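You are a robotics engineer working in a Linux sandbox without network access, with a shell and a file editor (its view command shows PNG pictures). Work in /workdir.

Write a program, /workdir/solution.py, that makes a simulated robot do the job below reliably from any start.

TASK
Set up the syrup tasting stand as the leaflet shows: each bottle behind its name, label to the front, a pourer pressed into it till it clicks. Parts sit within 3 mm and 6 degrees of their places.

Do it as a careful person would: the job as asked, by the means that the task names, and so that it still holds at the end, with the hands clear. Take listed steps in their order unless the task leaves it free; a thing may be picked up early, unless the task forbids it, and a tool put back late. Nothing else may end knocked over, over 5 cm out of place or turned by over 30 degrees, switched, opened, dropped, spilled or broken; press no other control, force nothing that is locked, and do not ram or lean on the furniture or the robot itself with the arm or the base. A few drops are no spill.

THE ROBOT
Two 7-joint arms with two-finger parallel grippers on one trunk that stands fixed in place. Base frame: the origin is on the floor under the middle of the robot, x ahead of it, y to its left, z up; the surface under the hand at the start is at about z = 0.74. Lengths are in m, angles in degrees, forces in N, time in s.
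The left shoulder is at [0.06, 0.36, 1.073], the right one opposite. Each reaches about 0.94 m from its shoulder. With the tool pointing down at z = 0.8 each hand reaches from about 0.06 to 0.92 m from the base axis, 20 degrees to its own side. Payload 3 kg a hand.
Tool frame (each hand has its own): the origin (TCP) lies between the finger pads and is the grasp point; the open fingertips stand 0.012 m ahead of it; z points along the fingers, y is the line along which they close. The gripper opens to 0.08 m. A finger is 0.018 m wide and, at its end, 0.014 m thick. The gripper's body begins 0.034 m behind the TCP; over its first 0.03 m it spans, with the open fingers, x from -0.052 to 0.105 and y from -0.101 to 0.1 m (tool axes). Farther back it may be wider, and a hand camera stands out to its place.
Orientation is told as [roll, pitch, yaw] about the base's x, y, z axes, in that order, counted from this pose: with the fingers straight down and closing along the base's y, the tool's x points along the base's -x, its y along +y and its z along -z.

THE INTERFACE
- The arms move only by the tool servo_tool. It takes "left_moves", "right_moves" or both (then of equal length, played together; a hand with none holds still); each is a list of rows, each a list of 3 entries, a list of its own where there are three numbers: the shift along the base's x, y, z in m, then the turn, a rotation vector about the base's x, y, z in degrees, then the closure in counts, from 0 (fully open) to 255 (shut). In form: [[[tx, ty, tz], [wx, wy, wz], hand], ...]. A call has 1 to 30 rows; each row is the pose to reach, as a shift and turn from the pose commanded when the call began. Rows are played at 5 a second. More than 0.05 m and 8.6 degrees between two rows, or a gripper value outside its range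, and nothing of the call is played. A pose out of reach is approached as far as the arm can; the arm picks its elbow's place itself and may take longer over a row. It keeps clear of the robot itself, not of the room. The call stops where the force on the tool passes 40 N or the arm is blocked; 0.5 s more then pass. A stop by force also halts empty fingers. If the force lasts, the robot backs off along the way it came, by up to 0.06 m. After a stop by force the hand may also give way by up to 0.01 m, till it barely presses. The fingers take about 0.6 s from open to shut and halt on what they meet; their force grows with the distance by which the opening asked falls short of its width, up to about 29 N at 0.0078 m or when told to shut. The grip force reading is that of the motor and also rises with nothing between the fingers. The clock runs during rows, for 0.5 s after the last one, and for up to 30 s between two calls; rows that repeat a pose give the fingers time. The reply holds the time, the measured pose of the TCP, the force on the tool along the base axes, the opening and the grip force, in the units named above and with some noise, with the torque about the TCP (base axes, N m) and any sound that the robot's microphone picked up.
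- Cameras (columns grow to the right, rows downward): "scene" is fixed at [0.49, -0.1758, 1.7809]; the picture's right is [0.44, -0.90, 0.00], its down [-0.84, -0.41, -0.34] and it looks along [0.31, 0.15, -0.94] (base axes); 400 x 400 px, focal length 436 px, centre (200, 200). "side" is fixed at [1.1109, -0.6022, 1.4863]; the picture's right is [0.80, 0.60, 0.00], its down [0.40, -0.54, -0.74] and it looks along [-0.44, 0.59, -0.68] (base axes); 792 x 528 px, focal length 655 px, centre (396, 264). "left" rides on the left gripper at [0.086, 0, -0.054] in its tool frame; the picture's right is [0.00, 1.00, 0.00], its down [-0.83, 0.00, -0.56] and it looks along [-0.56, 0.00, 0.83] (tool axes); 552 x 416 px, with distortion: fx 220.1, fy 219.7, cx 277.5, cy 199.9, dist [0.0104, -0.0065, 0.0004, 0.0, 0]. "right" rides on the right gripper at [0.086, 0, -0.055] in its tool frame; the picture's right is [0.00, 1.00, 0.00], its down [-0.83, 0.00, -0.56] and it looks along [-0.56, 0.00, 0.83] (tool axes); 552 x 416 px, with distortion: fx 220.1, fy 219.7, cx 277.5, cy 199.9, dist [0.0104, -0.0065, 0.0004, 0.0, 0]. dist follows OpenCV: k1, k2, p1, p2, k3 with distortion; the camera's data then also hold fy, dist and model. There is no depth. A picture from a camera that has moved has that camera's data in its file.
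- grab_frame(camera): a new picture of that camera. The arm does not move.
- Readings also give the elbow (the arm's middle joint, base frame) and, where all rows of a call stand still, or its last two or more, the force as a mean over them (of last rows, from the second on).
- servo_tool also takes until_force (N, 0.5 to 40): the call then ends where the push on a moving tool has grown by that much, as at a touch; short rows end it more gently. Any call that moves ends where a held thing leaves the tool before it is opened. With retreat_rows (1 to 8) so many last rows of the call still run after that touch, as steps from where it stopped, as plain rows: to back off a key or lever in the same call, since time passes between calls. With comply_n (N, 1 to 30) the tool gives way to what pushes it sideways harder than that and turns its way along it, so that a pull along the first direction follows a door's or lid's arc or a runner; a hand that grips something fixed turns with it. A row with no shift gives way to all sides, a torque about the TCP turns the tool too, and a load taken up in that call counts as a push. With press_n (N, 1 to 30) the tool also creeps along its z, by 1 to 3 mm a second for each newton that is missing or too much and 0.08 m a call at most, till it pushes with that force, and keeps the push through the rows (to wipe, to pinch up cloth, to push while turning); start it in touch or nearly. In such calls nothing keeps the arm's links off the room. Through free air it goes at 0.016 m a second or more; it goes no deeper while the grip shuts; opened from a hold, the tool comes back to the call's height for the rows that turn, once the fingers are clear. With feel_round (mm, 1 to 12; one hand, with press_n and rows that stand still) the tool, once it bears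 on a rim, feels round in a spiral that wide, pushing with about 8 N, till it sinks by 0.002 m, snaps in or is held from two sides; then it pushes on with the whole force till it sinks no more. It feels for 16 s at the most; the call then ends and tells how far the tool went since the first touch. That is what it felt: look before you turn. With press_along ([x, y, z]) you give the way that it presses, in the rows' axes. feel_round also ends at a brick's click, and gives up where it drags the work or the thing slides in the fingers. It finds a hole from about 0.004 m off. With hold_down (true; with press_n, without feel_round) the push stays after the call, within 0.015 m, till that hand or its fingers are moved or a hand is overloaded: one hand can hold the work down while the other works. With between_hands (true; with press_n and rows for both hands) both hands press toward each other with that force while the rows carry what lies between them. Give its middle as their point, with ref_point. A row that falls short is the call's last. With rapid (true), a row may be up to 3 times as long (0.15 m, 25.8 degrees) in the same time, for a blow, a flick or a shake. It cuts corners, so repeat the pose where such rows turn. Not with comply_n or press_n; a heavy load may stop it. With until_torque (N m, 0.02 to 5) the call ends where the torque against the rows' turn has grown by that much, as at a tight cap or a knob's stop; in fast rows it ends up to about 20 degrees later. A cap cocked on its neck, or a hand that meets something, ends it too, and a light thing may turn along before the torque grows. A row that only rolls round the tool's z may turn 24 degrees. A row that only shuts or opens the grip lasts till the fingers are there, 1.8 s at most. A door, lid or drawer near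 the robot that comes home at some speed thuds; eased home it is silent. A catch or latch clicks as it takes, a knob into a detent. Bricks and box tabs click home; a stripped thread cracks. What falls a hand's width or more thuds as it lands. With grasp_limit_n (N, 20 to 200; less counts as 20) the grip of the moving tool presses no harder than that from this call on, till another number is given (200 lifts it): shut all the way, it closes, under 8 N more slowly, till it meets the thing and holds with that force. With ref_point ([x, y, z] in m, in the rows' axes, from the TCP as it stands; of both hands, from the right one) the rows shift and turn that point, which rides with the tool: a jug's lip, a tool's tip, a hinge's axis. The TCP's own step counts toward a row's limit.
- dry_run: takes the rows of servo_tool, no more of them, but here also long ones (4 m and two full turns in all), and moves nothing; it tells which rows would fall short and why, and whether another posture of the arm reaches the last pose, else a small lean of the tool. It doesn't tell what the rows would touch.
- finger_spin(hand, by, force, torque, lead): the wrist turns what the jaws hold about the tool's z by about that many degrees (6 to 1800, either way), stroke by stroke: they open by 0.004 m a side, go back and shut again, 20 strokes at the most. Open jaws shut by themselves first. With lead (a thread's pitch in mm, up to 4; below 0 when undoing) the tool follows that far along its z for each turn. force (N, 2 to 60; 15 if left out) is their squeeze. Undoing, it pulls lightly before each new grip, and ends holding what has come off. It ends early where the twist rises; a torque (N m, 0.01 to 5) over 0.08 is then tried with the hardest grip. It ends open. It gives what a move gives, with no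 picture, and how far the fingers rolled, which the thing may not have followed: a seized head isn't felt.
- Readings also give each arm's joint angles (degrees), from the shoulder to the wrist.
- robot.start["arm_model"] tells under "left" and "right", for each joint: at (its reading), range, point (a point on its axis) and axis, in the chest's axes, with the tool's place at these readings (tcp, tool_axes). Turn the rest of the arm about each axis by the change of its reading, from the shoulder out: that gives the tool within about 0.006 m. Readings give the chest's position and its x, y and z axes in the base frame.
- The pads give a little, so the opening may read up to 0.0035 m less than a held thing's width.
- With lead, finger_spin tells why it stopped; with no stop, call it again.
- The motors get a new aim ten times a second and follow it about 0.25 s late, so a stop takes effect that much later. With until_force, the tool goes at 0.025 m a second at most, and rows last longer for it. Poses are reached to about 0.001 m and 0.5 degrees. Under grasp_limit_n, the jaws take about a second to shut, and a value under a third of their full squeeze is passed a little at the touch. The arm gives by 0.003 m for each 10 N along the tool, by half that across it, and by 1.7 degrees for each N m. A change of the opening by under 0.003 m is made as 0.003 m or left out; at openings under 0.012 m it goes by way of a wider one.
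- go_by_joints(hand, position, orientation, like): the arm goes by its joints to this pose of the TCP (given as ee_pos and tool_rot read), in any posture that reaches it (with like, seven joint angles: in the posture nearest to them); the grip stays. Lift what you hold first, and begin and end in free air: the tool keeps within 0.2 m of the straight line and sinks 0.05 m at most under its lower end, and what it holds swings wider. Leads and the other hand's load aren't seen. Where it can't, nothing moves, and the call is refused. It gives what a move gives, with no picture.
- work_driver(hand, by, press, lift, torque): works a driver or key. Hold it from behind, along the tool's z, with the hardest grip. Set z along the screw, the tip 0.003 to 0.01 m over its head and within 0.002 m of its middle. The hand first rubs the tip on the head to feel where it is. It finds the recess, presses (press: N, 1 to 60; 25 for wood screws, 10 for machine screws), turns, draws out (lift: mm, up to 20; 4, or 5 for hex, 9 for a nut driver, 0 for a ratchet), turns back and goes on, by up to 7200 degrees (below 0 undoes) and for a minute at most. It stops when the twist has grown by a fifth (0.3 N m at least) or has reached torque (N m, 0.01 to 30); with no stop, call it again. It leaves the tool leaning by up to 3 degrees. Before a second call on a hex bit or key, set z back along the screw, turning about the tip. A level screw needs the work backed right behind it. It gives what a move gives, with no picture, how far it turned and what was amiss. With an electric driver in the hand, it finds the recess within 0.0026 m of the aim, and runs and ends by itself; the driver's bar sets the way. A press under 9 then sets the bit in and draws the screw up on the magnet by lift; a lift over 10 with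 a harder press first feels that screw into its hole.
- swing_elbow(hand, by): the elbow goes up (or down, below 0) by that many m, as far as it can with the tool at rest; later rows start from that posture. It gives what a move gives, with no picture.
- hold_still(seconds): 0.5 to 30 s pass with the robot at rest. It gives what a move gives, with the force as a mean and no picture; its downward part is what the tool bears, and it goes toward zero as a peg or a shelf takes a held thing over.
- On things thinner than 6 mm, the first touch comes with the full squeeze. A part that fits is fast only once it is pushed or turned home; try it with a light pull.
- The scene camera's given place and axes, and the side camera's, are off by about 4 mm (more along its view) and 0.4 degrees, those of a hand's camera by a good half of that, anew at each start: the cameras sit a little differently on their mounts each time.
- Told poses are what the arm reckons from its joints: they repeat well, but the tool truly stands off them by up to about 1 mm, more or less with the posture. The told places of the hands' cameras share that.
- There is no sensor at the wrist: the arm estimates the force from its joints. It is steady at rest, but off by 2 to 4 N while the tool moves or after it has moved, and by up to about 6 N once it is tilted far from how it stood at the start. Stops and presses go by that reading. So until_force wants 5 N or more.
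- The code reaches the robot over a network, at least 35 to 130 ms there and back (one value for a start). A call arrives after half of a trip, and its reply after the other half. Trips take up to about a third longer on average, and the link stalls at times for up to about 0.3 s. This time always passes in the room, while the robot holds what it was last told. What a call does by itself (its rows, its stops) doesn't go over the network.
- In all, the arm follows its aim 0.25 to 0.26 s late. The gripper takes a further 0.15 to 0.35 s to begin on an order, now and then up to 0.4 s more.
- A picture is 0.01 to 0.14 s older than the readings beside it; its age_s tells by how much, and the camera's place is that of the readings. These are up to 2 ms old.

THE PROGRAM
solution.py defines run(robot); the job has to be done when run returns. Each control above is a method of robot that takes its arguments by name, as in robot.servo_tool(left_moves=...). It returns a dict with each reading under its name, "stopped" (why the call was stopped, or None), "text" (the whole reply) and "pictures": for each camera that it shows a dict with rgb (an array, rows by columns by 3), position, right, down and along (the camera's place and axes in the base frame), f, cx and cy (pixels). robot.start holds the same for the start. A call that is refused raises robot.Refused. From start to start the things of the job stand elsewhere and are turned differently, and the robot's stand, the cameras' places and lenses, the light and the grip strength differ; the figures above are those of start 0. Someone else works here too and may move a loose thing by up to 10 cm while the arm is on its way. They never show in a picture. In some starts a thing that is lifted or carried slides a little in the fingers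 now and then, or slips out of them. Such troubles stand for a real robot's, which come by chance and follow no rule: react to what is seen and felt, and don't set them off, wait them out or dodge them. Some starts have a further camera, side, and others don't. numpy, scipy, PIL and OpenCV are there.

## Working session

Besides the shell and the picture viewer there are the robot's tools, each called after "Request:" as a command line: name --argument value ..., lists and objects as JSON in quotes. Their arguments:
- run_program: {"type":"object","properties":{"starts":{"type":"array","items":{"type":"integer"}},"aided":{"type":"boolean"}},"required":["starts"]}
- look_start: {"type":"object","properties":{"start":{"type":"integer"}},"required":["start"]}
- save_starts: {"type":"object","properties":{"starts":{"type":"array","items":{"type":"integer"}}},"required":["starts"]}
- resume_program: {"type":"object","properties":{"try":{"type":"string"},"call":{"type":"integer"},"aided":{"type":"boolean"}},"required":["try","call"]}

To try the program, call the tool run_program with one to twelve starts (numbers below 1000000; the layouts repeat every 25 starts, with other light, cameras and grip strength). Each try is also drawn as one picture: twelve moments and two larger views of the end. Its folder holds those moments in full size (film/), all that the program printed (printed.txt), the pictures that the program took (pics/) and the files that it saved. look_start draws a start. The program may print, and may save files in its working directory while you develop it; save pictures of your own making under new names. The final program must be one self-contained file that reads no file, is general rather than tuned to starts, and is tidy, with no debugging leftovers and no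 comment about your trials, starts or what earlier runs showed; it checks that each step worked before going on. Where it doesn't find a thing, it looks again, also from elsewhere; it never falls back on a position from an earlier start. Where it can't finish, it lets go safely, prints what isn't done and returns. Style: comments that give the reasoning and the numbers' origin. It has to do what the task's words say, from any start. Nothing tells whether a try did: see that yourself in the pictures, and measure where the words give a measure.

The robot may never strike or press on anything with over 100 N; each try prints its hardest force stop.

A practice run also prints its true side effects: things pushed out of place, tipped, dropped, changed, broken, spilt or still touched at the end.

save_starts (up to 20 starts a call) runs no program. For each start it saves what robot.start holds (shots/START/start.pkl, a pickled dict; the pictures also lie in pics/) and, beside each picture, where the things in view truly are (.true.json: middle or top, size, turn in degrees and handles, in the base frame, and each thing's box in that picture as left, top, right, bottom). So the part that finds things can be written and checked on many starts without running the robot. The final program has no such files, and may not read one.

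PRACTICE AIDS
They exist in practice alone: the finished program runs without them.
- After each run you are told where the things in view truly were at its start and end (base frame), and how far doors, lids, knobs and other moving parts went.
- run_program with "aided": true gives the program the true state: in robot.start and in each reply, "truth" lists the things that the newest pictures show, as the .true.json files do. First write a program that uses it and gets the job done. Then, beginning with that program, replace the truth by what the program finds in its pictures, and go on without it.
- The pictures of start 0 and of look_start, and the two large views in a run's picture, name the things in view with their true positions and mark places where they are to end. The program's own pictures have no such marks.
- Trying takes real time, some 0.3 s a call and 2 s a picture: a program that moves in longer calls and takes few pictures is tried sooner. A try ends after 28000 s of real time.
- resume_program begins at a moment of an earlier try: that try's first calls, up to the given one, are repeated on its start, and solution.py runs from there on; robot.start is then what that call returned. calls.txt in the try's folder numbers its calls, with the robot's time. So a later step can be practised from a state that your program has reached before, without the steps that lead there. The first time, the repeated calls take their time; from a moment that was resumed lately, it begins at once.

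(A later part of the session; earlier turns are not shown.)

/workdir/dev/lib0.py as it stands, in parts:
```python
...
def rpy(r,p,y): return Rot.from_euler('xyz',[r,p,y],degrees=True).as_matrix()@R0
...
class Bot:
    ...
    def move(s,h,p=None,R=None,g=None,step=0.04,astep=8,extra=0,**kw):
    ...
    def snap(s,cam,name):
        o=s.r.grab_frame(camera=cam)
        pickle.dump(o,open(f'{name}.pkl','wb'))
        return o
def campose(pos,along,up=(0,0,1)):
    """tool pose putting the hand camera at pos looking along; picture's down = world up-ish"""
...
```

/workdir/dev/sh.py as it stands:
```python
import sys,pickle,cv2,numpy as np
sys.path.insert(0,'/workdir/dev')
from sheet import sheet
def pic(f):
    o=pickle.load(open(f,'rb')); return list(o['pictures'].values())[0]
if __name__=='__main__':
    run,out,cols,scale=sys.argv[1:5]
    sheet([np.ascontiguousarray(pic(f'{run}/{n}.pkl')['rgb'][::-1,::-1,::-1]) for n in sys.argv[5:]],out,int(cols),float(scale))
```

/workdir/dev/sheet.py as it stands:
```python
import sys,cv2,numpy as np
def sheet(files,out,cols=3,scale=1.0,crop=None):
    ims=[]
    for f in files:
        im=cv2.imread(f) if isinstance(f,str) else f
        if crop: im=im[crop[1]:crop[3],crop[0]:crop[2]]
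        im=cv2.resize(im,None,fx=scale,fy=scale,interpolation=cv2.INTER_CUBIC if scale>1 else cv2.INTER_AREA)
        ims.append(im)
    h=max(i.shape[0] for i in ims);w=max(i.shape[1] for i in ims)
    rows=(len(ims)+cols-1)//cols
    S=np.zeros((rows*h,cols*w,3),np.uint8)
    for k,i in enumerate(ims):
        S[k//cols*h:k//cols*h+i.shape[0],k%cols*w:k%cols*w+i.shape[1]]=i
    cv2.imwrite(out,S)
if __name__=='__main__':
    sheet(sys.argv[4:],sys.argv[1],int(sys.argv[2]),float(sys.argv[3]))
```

View /workdir/v/a.png

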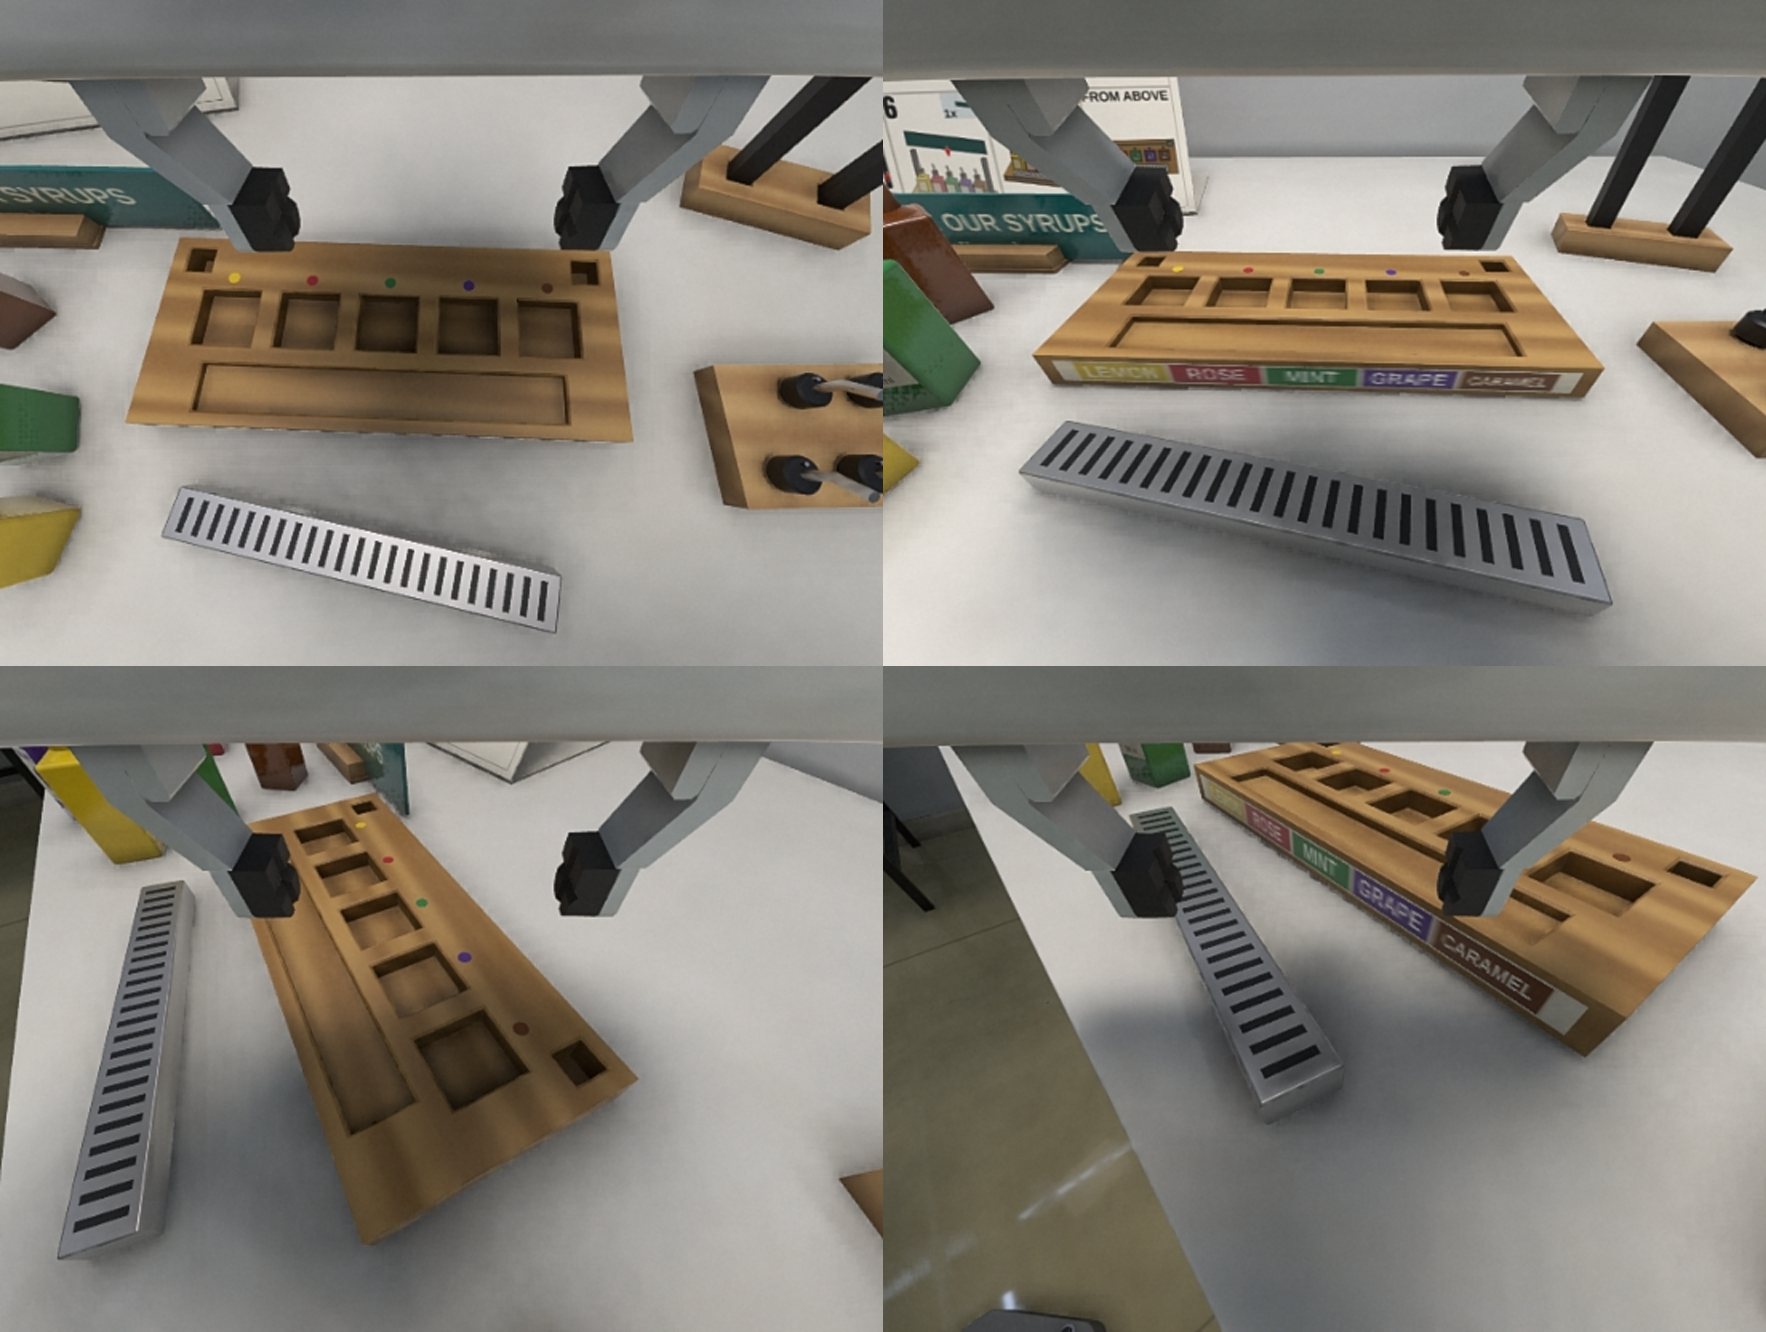

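View /workdir/v/b.png

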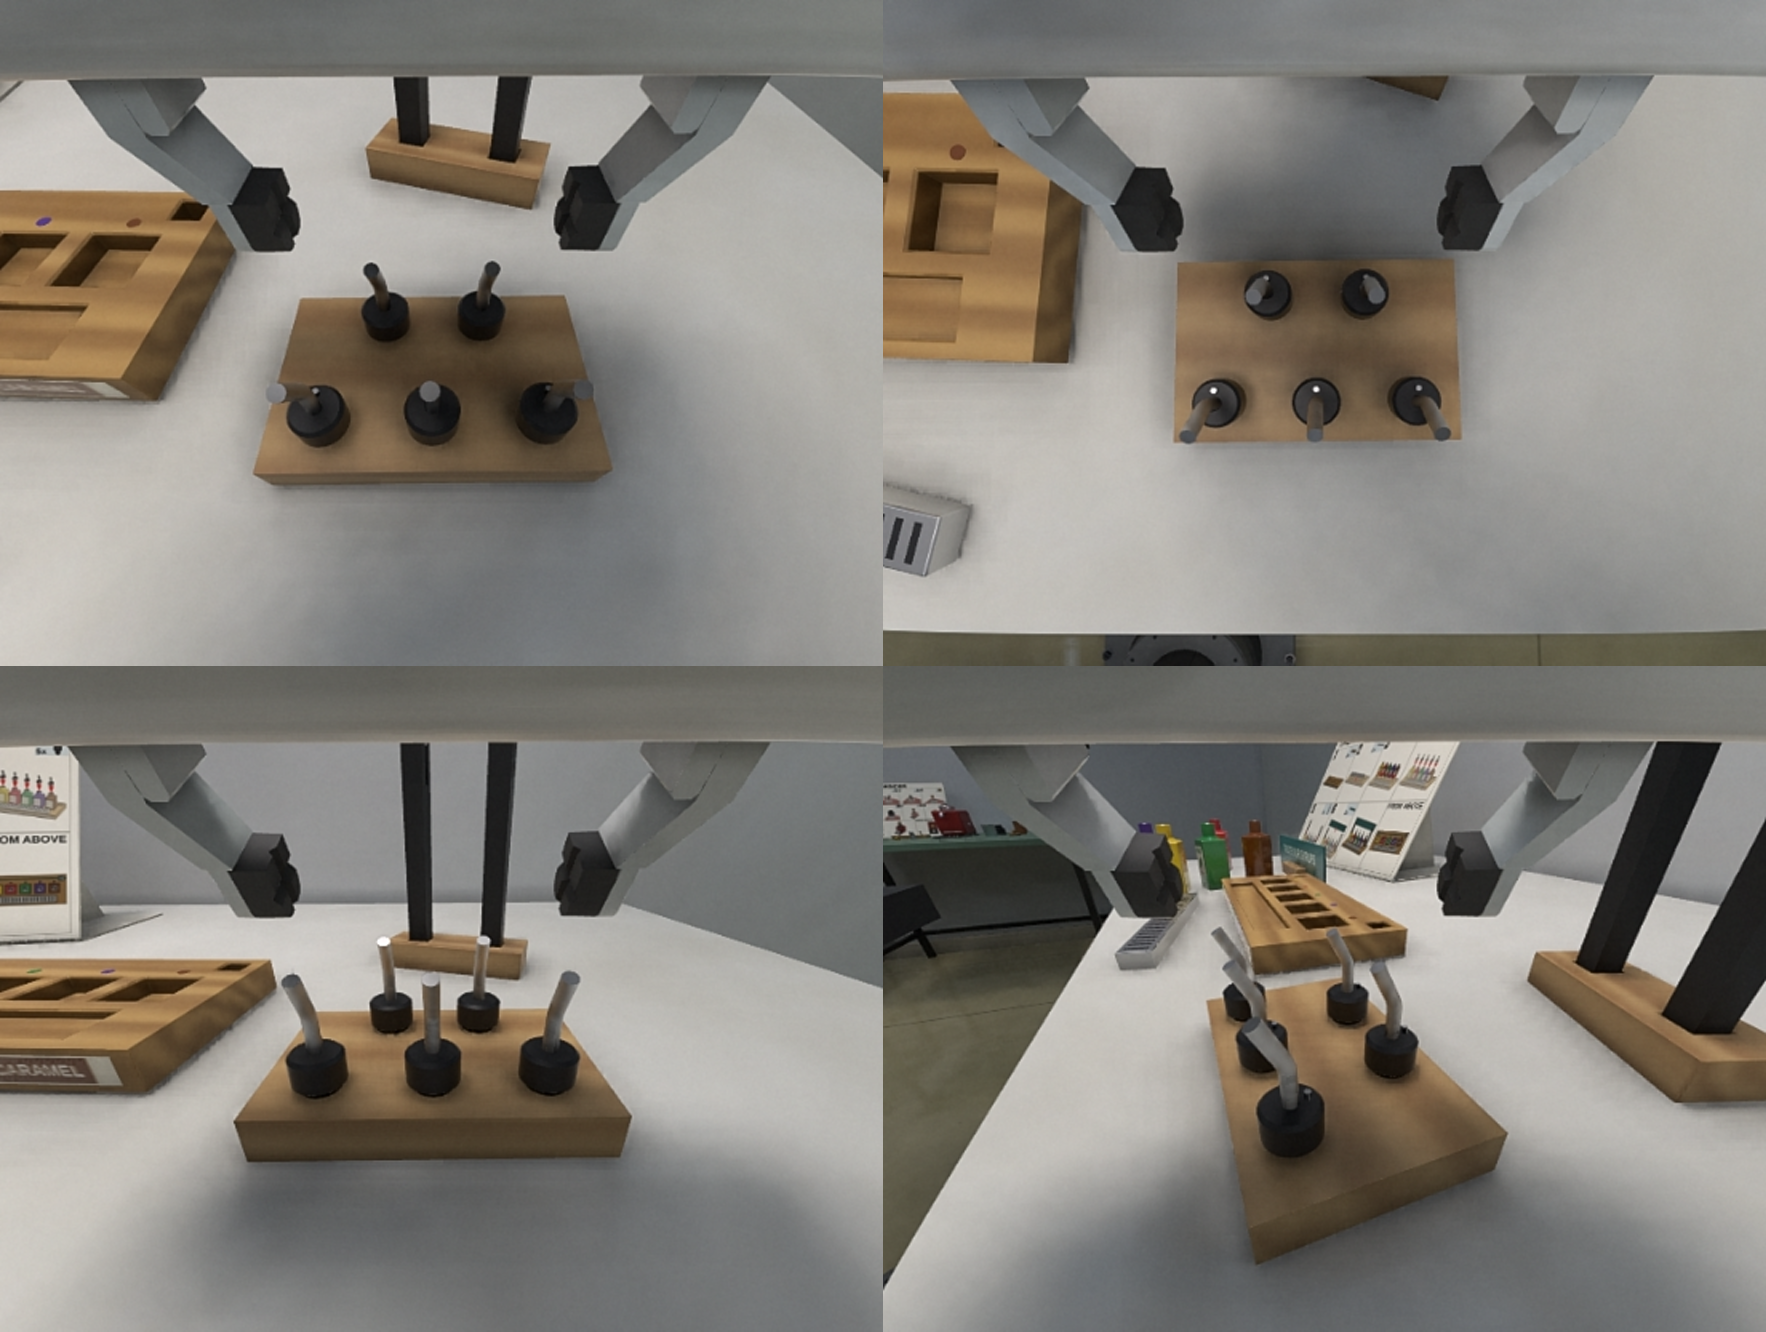

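View /workdir/v/c.png

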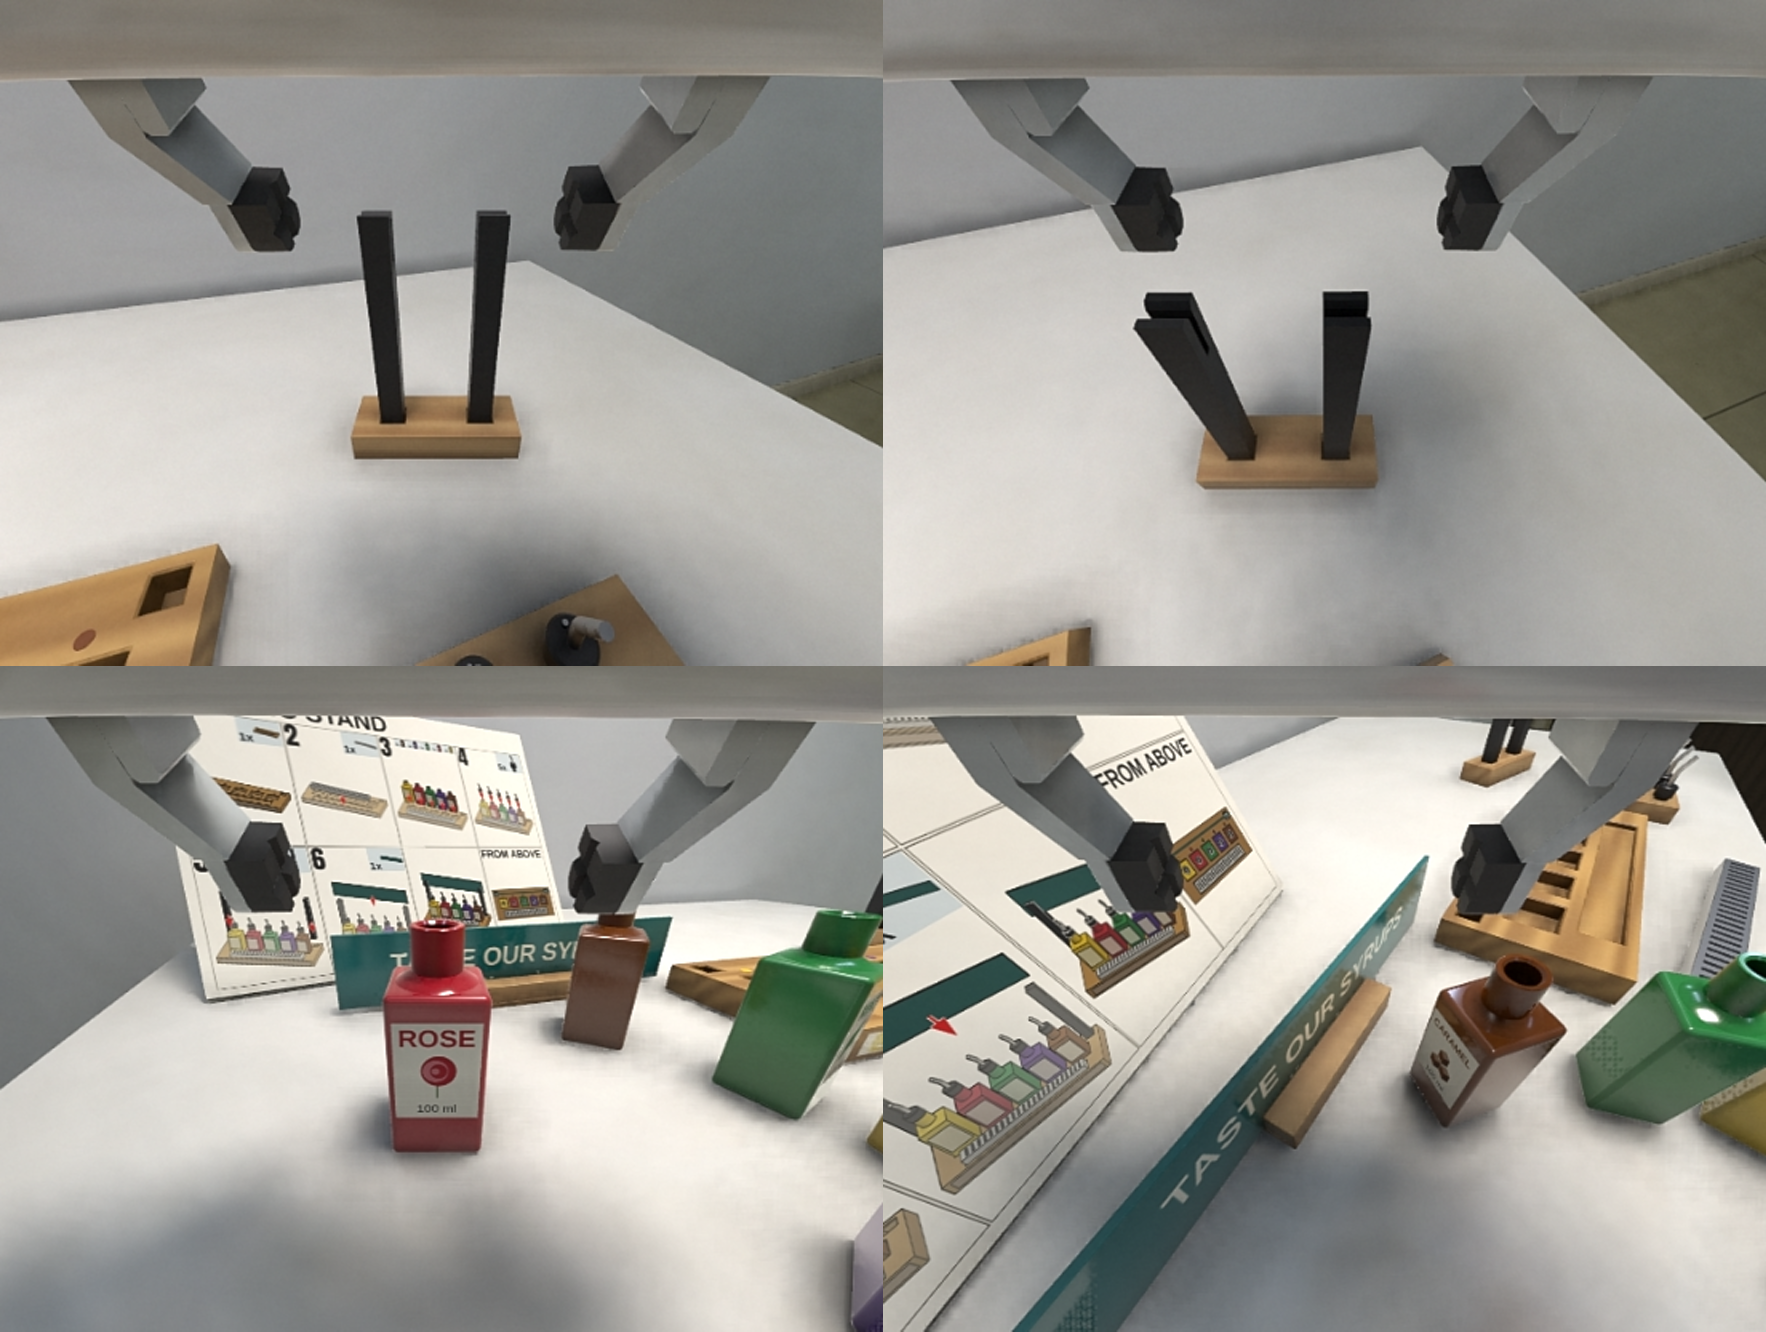

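```bash
cd /workdir; cat > dev/geo.py <<'E'
import numpy as np,cv2,pickle,json,glob
from scipy.spatial.transform import Rotation as Rot
def Rz(d): return Rot.from_euler('z',d,degrees=True).as_matrix()
def proj(c,P):
    Q=(P-c['position'])@np.array([c['right'],c['down'],c['along']]).T
    x=Q[...,0]/Q[...,2];y=Q[...,1]/Q[...,2]
    if 'dist' in c:
        k1,k2,p1,p2,k3=c['dist'];r2=x*x+y*y;k=1+k1*r2+k2*r2*r2
        x,y=x*k+2*p1*x*y+p2*(r2+2*x*x),y*k+p1*(r2+2*y*y)+2*p2*x*y
    return np.stack([c['cx']+c['f']*x,c['cy']+c.get('fy',c['f'])*y],-1)
def rect(c,o,ex,ey,w,h,res):
    u,v=np.meshgrid(np.arange(-w/2,w/2,res),np.arange(h/2,-h/2,-res))
    uv=proj(c,np.array(o)+u[...,None]*ex+v[...,None]*ey).astype(np.float32)
    return cv2.remap(np.ascontiguousarray(c['rgb'][...,::-1]),uv[...,0],uv[...,1],cv2.INTER_CUBIC)
def truth(s):
    T={}
    for f in glob.glob(f'/workdir/shots/{s}/pics/*.true.json'):
        for t in json.load(open(f))['things']: T[(t['name'],tuple(t['centre']))]=t
    return list(T.values())
def start(s): return pickle.load(open(f'/workdir/shots/{s}/start.pkl','rb'))
E
cd dev; python3 - <<'E'
from geo import *
from sheet import sheet
ims=[];ims2=[]
for s in range(25):
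    T=truth(s);d=start(s)['pictures']
    b=[t for t in T if 'base' in t['name']][0];R=Rz(b['yaw'])
    ims.append(rect(d['side'],np.r_[b['centre'][:2],.766],R[:,0],R[:,1],.36,.17,.0012))
    b=[t for t in T if 'tasting sign' in t['name']][0];R=Rz(b['yaw'])
    for cam in('side','scene'):
        v=(d[cam]['position']-b['centre']);v/=np.linalg.norm(v)
        if v@R[:,1]>0.15:
            ims2.append(rect(d[cam],b['centre'],-R[:,0],np.array([0,0,1]),.36,.1,.0012));print(s,cam,v@R[:,1])
sheet(ims,'../v/a.png',5);sheet(ims2,'../v/b.png',4)
E
```

```text
0 side 0.19604013964087272
16 scene 0.21316309392700034
24 side 0.23996147733369297
```

View /workdir/v/a.png

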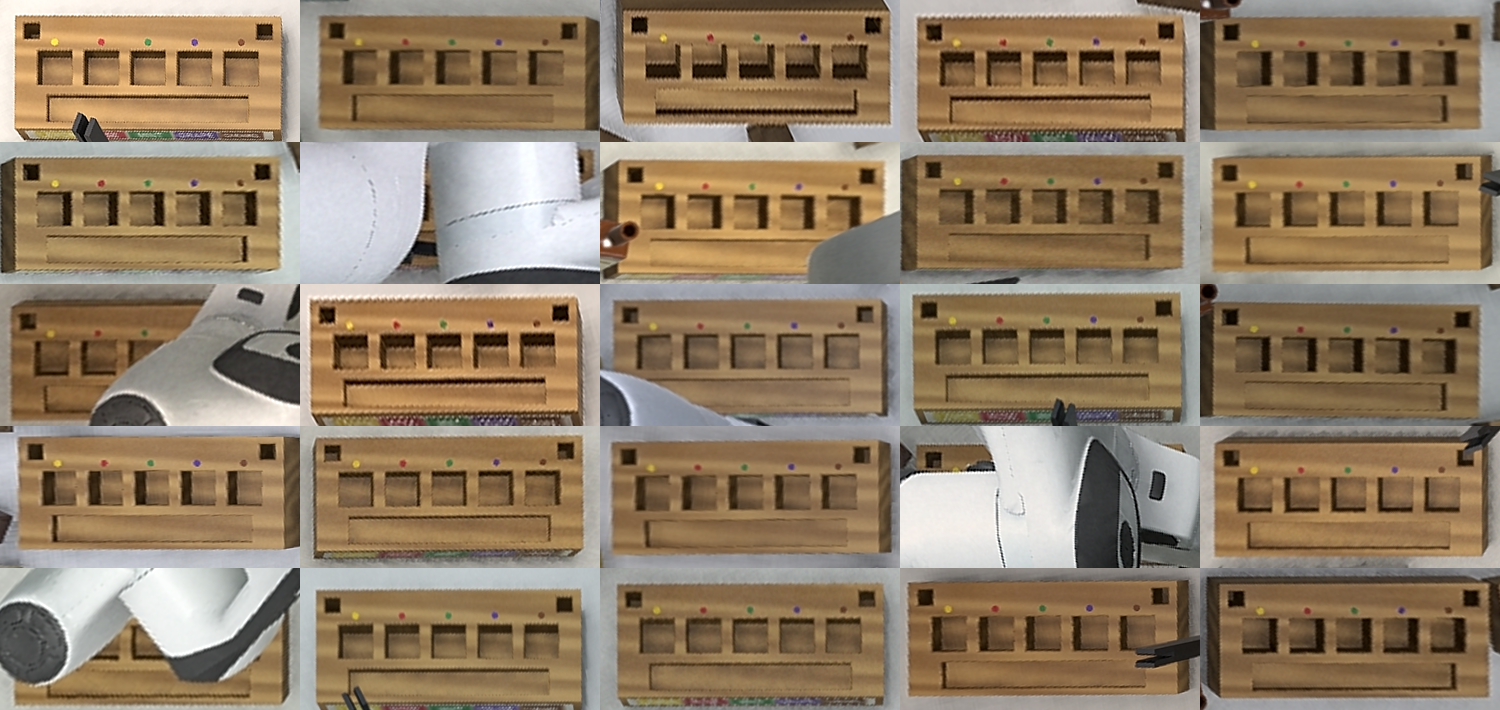

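View /workdir/v/b.png

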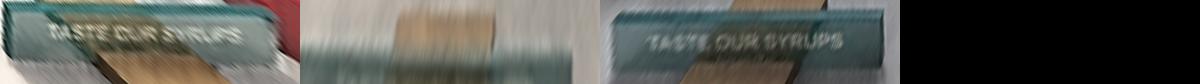

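```bash
cd /workdir/dev; python3 - <<'E'
from geo import *
from sh import pic
from sheet import sheet
R=Rz(-92)
ims=[]
for n in('b0','b4'):
    c=pic(f'../runs/005_start1/{n}.pkl')
    im=rect(c,[.745,.001,.766],R[:,0],R[:,1],.34,.16,.0002)
    for k in range(-16,17):
        x=int(850+k*50);cv2.line(im,(x,0),(x,15 if k%5 else 35),(255,0,0),1)
    for k in range(-7,8):
        y=int(400+k*50);cv2.line(im,(0,y),(15 if k%5 else 35,y),(255,0,0),1)
    ims.append(im)
sheet(ims,'../v/a.png',1)
E
```

```text
(no output)
```

View /workdir/v/a.png

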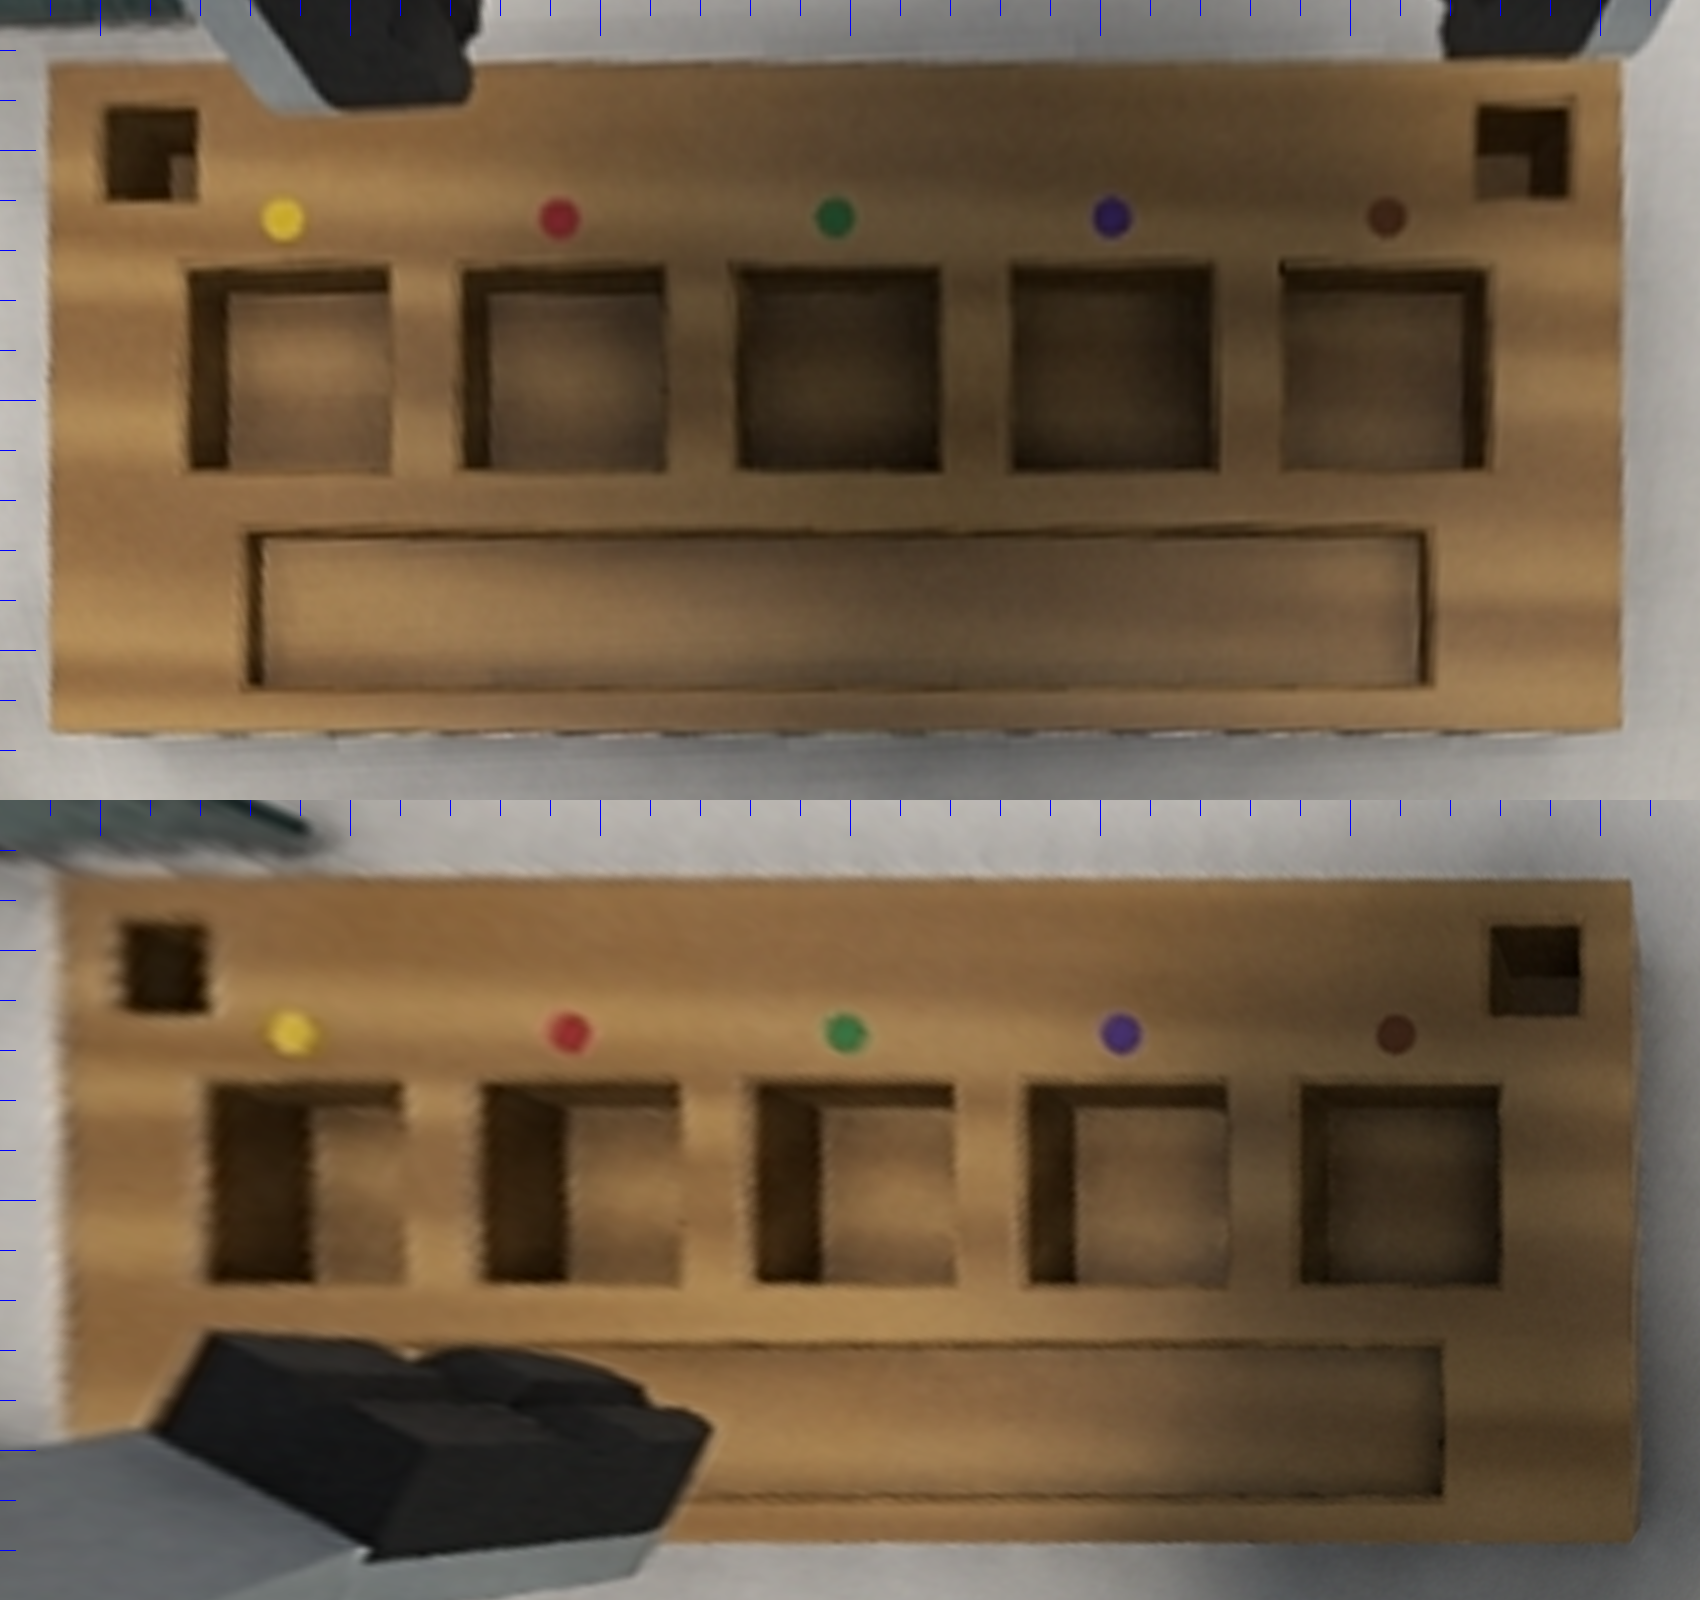

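```bash
cd /workdir; cat > /tmp/body.py <<'E'
def look(b,h,target,dist,az,el,name):
    a,e=np.radians([az,el])
    al=np.array([np.cos(a)*np.cos(e),np.sin(a)*np.cos(e),-np.sin(e)])
    p,R=campose(np.array(target)-al*dist,al,up=(np.cos(a)*np.sin(e),np.sin(a)*np.sin(e),np.cos(e)))
    b.move(h,p,R,extra=1)
    b.snap(h,name)
def Rz(d): return Rot.from_euler('z',d,degrees=True).as_matrix()
def G(w): return int(round(255*(1-w/0.08)))
def show(o,h,tag=''): print(tag,o['clock'],o['stopped'],o[h+'_ee_pos'],o[h+'_tool_rot'],'F',o[h+'_force'],o[h+'_ft_torque'],'w',o[h+'_grip_width'],o[h+'_grasp_force'], o['text'].split('chest axes')[1].split('\n')[1:],round(time.time()-T0,1))
T0=time.time()
def run(robot):
    b=Bot(robot)
    # gripper portraits
    b.move('right',[0.55,-0.12,1.05],rpy(0,0,0))
    b.move('left',[0.55,0.2,1.1],rpy(0,0,-90))
    look(b,'left',[0.55,-0.12,1.09],0.36,-90,10,'h0')
    b.move('right',[0.55,-0.12,1.05],rpy(0,0,-90),extra=1);b.snap('left','h1')
    b.move('right',[0.55,-0.12,1.05],rpy(0,0,90),extra=1);b.snap('left','h2')
    b.move('right',g=255,extra=5);b.snap('left','h3');b.snap('right','f0')
    b.move('right',g=G(0.04),extra=5);b.snap('right','f40')
    b.move('left',[0.5,0.4,1.05],rpy(0,0,0))
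    b.move('right',[0.6,-0.15,1.0],rpy(0,0,0),g=0)
    B=np.array([0.83,-0.134,0.766]);RB=Rz(10)
    look(b,'right',B+RB@[-0.125,0.02,0],0.125,10,56,'c0')
    look(b,'right',B+RB@[-0.125,0.02,0],0.125,60,56,'c1')
    p=B+RB@[-0.084,0.006,0]
    b.move('right',p+[0,0,0.04],rpy(0,0,100),g=G(0.03),extra=3)
    show(b.move('right',p+[0,0,-0.01],until_force=8),'right','floor')
    b.move('right',b.p['right']+[0,0,0.003])
    show(b.move('right',g=255,extra=6),'right','grip')
    show(b.move('right',b.p['right']+RB@[-0.03,0,0],step=0.005),'right','pull')
    show(b.move('right',b.p['right']+RB@[0.03,0,0],step=0.005),'right','push')
    b.move('right',g=G(0.03),extra=4)
    b.move('right',b.p['right']+[0,0,0.05])
    p=B+RB@[-0.112-0.035,0.006,0]
    b.move('right',p+[0,0,0.04],rpy(0,0,100),g=G(0.045),extra=3)
    show(b.move('right',p+[0,0,0.003]),'right','down')
    show(b.move('right',g=255,extra=6),'right','grip')
    show(b.move('right',b.p['right']+RB@[0.07,0,0],step=0.005),'right','push')
    b.move('right',g=G(0.045),extra=4)
    b.move('right',b.p['right']+[0,0,0.12])
    # pourer
    b.move('right',[0.6,-0.352,0.86],rpy(0,0,-37),g=G(0.025),extra=1);b.snap('right','q0')
    show(b.move('right',[0.6,-0.352,0.77],until_force=6),'right','collar top')
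    b.move('right',b.p['right']+[0,0,0.003])
    show(b.move('right',g=255,extra=6),'right','grip');b.snap('right','q1')
    show(b.move('right',b.p['right']+[0,0,0.02],step=0.004),'right','lift')
    b.move('right',[0.55,-0.12,1.0],rpy(0,0,0),extra=1);b.snap('right','q2')
    b.move('left',[0.55,0.2,1.05],rpy(0,0,-90))
    look(b,'left',[0.55,-0.12,0.98],0.25,-90,10,'q3')
    b.move('right',[0.55,-0.12,1.0],rpy(0,0,-60),extra=1);b.snap('left','q4')
E
cat dev/lib0.py /tmp/body.py > solution.py
```

```text
(no output)
```

Request:
run_program --starts '[0]'

```text
start 0: the program ran to its end; ended at 80 s after 47 calls; force stops 0; side effects: ts pourer2 is still touched; picture: runs/006_start0/film.png
truly, at the start (base frame, m): tasting stand base middle [0.83, -0.134, 0.753], turned 10.0 degrees; lemon taster bottle middle [0.673, 0.089, 0.789], turned -100.0 degrees; rose taster bottle middle [0.787, 0.375, 0.789], turned -123.0 degrees; mint taster bottle middle [0.745, 0.287, 0.789], turned -113.0 degrees; grape taster bottle middle [0.616, 0.159, 0.789], turned -56.0 degrees; caramel taster bottle middle [0.746, 0.162, 0.789], turned -106.0 degrees; sign post middle [0.84, -0.294, 0.833], turned -101.0 degrees; sign post middle [0.826, -0.363, 0.833], turned -101.0 degrees; drip grid middle [0.581, -0.063, 0.748], turned 75.0 degrees; tasting sign middle [0.816, 0.165, 0.775], turned -84.0 degrees; syrup pourer middle [0.653, -0.28, 0.779], turned -127.0 degrees; syrup pourer middle [0.626, -0.316, 0.779], turned -127.0 degrees; syrup pourer middle [0.6, -0.352, 0.779], turned -127.0 degrees; syrup pourer middle [0.68, -0.328, 0.779], turned -127.0 degrees; syrup pourer middle [0.653, -0.364, 0.779], turned -127.0 degrees; pourer block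 middle [0.647, -0.331, 0.75], turned -127.0 degrees
truly, at the end (base frame, m): tasting stand base middle [0.898, -0.122, 0.753], turned 10.0 degrees; lemon taster bottle middle [0.673, 0.089, 0.789], turned -100.0 degrees; rose taster bottle middle [0.787, 0.375, 0.789], turned -123.0 degrees; mint taster bottle middle [0.745, 0.287, 0.789], turned -113.0 degrees; grape taster bottle middle [0.616, 0.159, 0.789], turned -56.0 degrees; caramel taster bottle middle [0.746, 0.162, 0.789], turned -106.0 degrees; sign post middle [0.84, -0.294, 0.833], turned -101.0 degrees; sign post middle [0.826, -0.363, 0.833], turned -101.0 degrees; drip grid middle [0.581, -0.063, 0.748], turned 75.0 degrees; tasting sign middle [0.816, 0.165, 0.775], turned -84.0 degrees; syrup pourer middle [0.654, -0.279, 0.779], turned -127.0 degrees; syrup pourer middle [0.628, -0.315, 0.779], turned -127.0 degrees; syrup pourer middle [0.549, -0.12, 1.001], turned -149.0 degrees; syrup pourer middle [0.681, -0.328, 0.779], turned -127.0 degrees; syrup pourer middle [0.654, -0.364, 0.779], turned -127.0 degrees; pourer block middle [0.648, -0.33, 0.75], turned -127.0 degrees
t_grasp_force: 0.1 | left_joint angles: [-11.6, -16.8, 6.1, 140.0, 2.1, 56.8, -6.9] | left_elbow: [0.049, 0.349, 1.399] | right_ee_pos:
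floor 36.2 stopped in row 2 (right hand): the force on the tool changed by as much as was asked; the commanded pose now lies on the row's line, as far along as the tool got [0.7465, -0.1426, 0.7654] [-0.1, -0.1, 100.0] F [-0.6, 0.7, 2.5] [-0.15, 0.01, 0.01] w 0.0297 0.0 ["stopped in row 2 (right hand): the force on the tool changed by as much as was asked; the commanded pose now lies on the row's line, as far along as the tool got"] 18.9
grip 39.3 None [0.7464, -0.1429, 0.7682] [-0.1, -0.1, 99.8] F [0.1, 0.5, -1.3] [-0.16, 0.03, -0.15] w 0.0149 29.0 [] 21.4
pull 41.0 None [0.717, -0.1477, 0.7671] [-0.1, -0.1, 100.1] F [1.9, 0.2, -0.7] [-0.16, 0.17, -0.05] w 0.0149 29.0 [] 23.6
push 42.8 None [0.7462, -0.1429, 0.7668] [0.0, -0.1, 100.0] F [-2.7, -0.5, -0.9] [-0.01, -0.11, 0.05] w 0.0149 29.2 [] 25.6
down 48.1 None [0.6842, -0.1537, 0.7688] [0.2, 0.1, 100.0] F [-1.0, -0.2, 0.4] [-0.11, -0.03, 0.02] w 0.0449 0.0 [] 28.2
grip 50.5 None [0.6843, -0.1538, 0.7688] [0.1, 0.1, 100.0] F [-2.2, -0.2, 0.7] [-0.08, -0.33, 0.0] w 0.0274 29.5 [] 30.3
push 54.0 None [0.7531, -0.1417, 0.7676] [0.0, 0.0, 100.0] F [-4.5, -0.7, -0.8] [-0.04, -0.2, 0.05] w 0.0274 28.5 [] 34.0
STOP/short right stopped in row 3 (right hand): the force on the tool changed by as much as was asked; the commanded pose now lies on the row's line, as far along as the tool got 0.0051 clock: 65.6 | left_ee_pos: [0.4997, 0.4003, 1.0501] | left_tool_rot: [0.0, 0.1, 0.0] | left_force: [0.6, -1.3, 0.0] | left_ft_torque: [0.14, 0.03, 0.03] | left_grip_width: 0.0799 | left_grasp_force: 0.0 | left_joint angles: [-11.6, -16.8, 6.1, 140.0, 2.1, 56.8, -6.9] | left_elbow: [0.049, 0.349, 1.399] | right_ee_pos
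collar top 65.6 stopped in row 3 (right hand): the force on the tool changed by as much as was asked; the commanded pose now lies on the row's line, as far along as the tool got [0.6003, -0.3518, 0.7751] [0.2, 0.1, -36.8] F [-0.3, 0.4, 1.9] [-0.17, 0.02, 0.08] w 0.0254 0.1 ["stopped in row 3 (right hand): the force on the tool changed by as much as was asked; the commanded pose now lies on the row's line, as far along as the tool got"] 40.3
grip 68.5 None [0.6, -0.3518, 0.7774] [0.2, 0.1, -36.8] F [-0.8, 0.4, -0.5] [-0.07, -0.04, -0.07] w 0.0208 28.7 [] 43.6
lift 70.3 None [0.5997, -0.3519, 0.798] [0.2, 0.1, -36.8] F [0.1, 0.2, -2.3] [-0.09, 0.11, -0.02] w 0.0208 29.1 [] 45.9
```

```bash
cd /workdir; python3 dev/sh.py runs/006_start0 v/a.png 3 1.1 h0 h1 h2 q2 q3 q4;python3 - <<'E'
import sys;sys.path.insert(0,'dev')
from geo import *
from sh import pic
from sheet import sheet
f=lambda n:np.ascontiguousarray(pic(f'runs/006_start0/{n}.pkl')['rgb'][::-1,::-1,::-1])
sheet([f('c0')[90:330,130:430],f('c1')[90:330,130:430]],'v/b.png',2,3)
E
```

```text
(no output)
```

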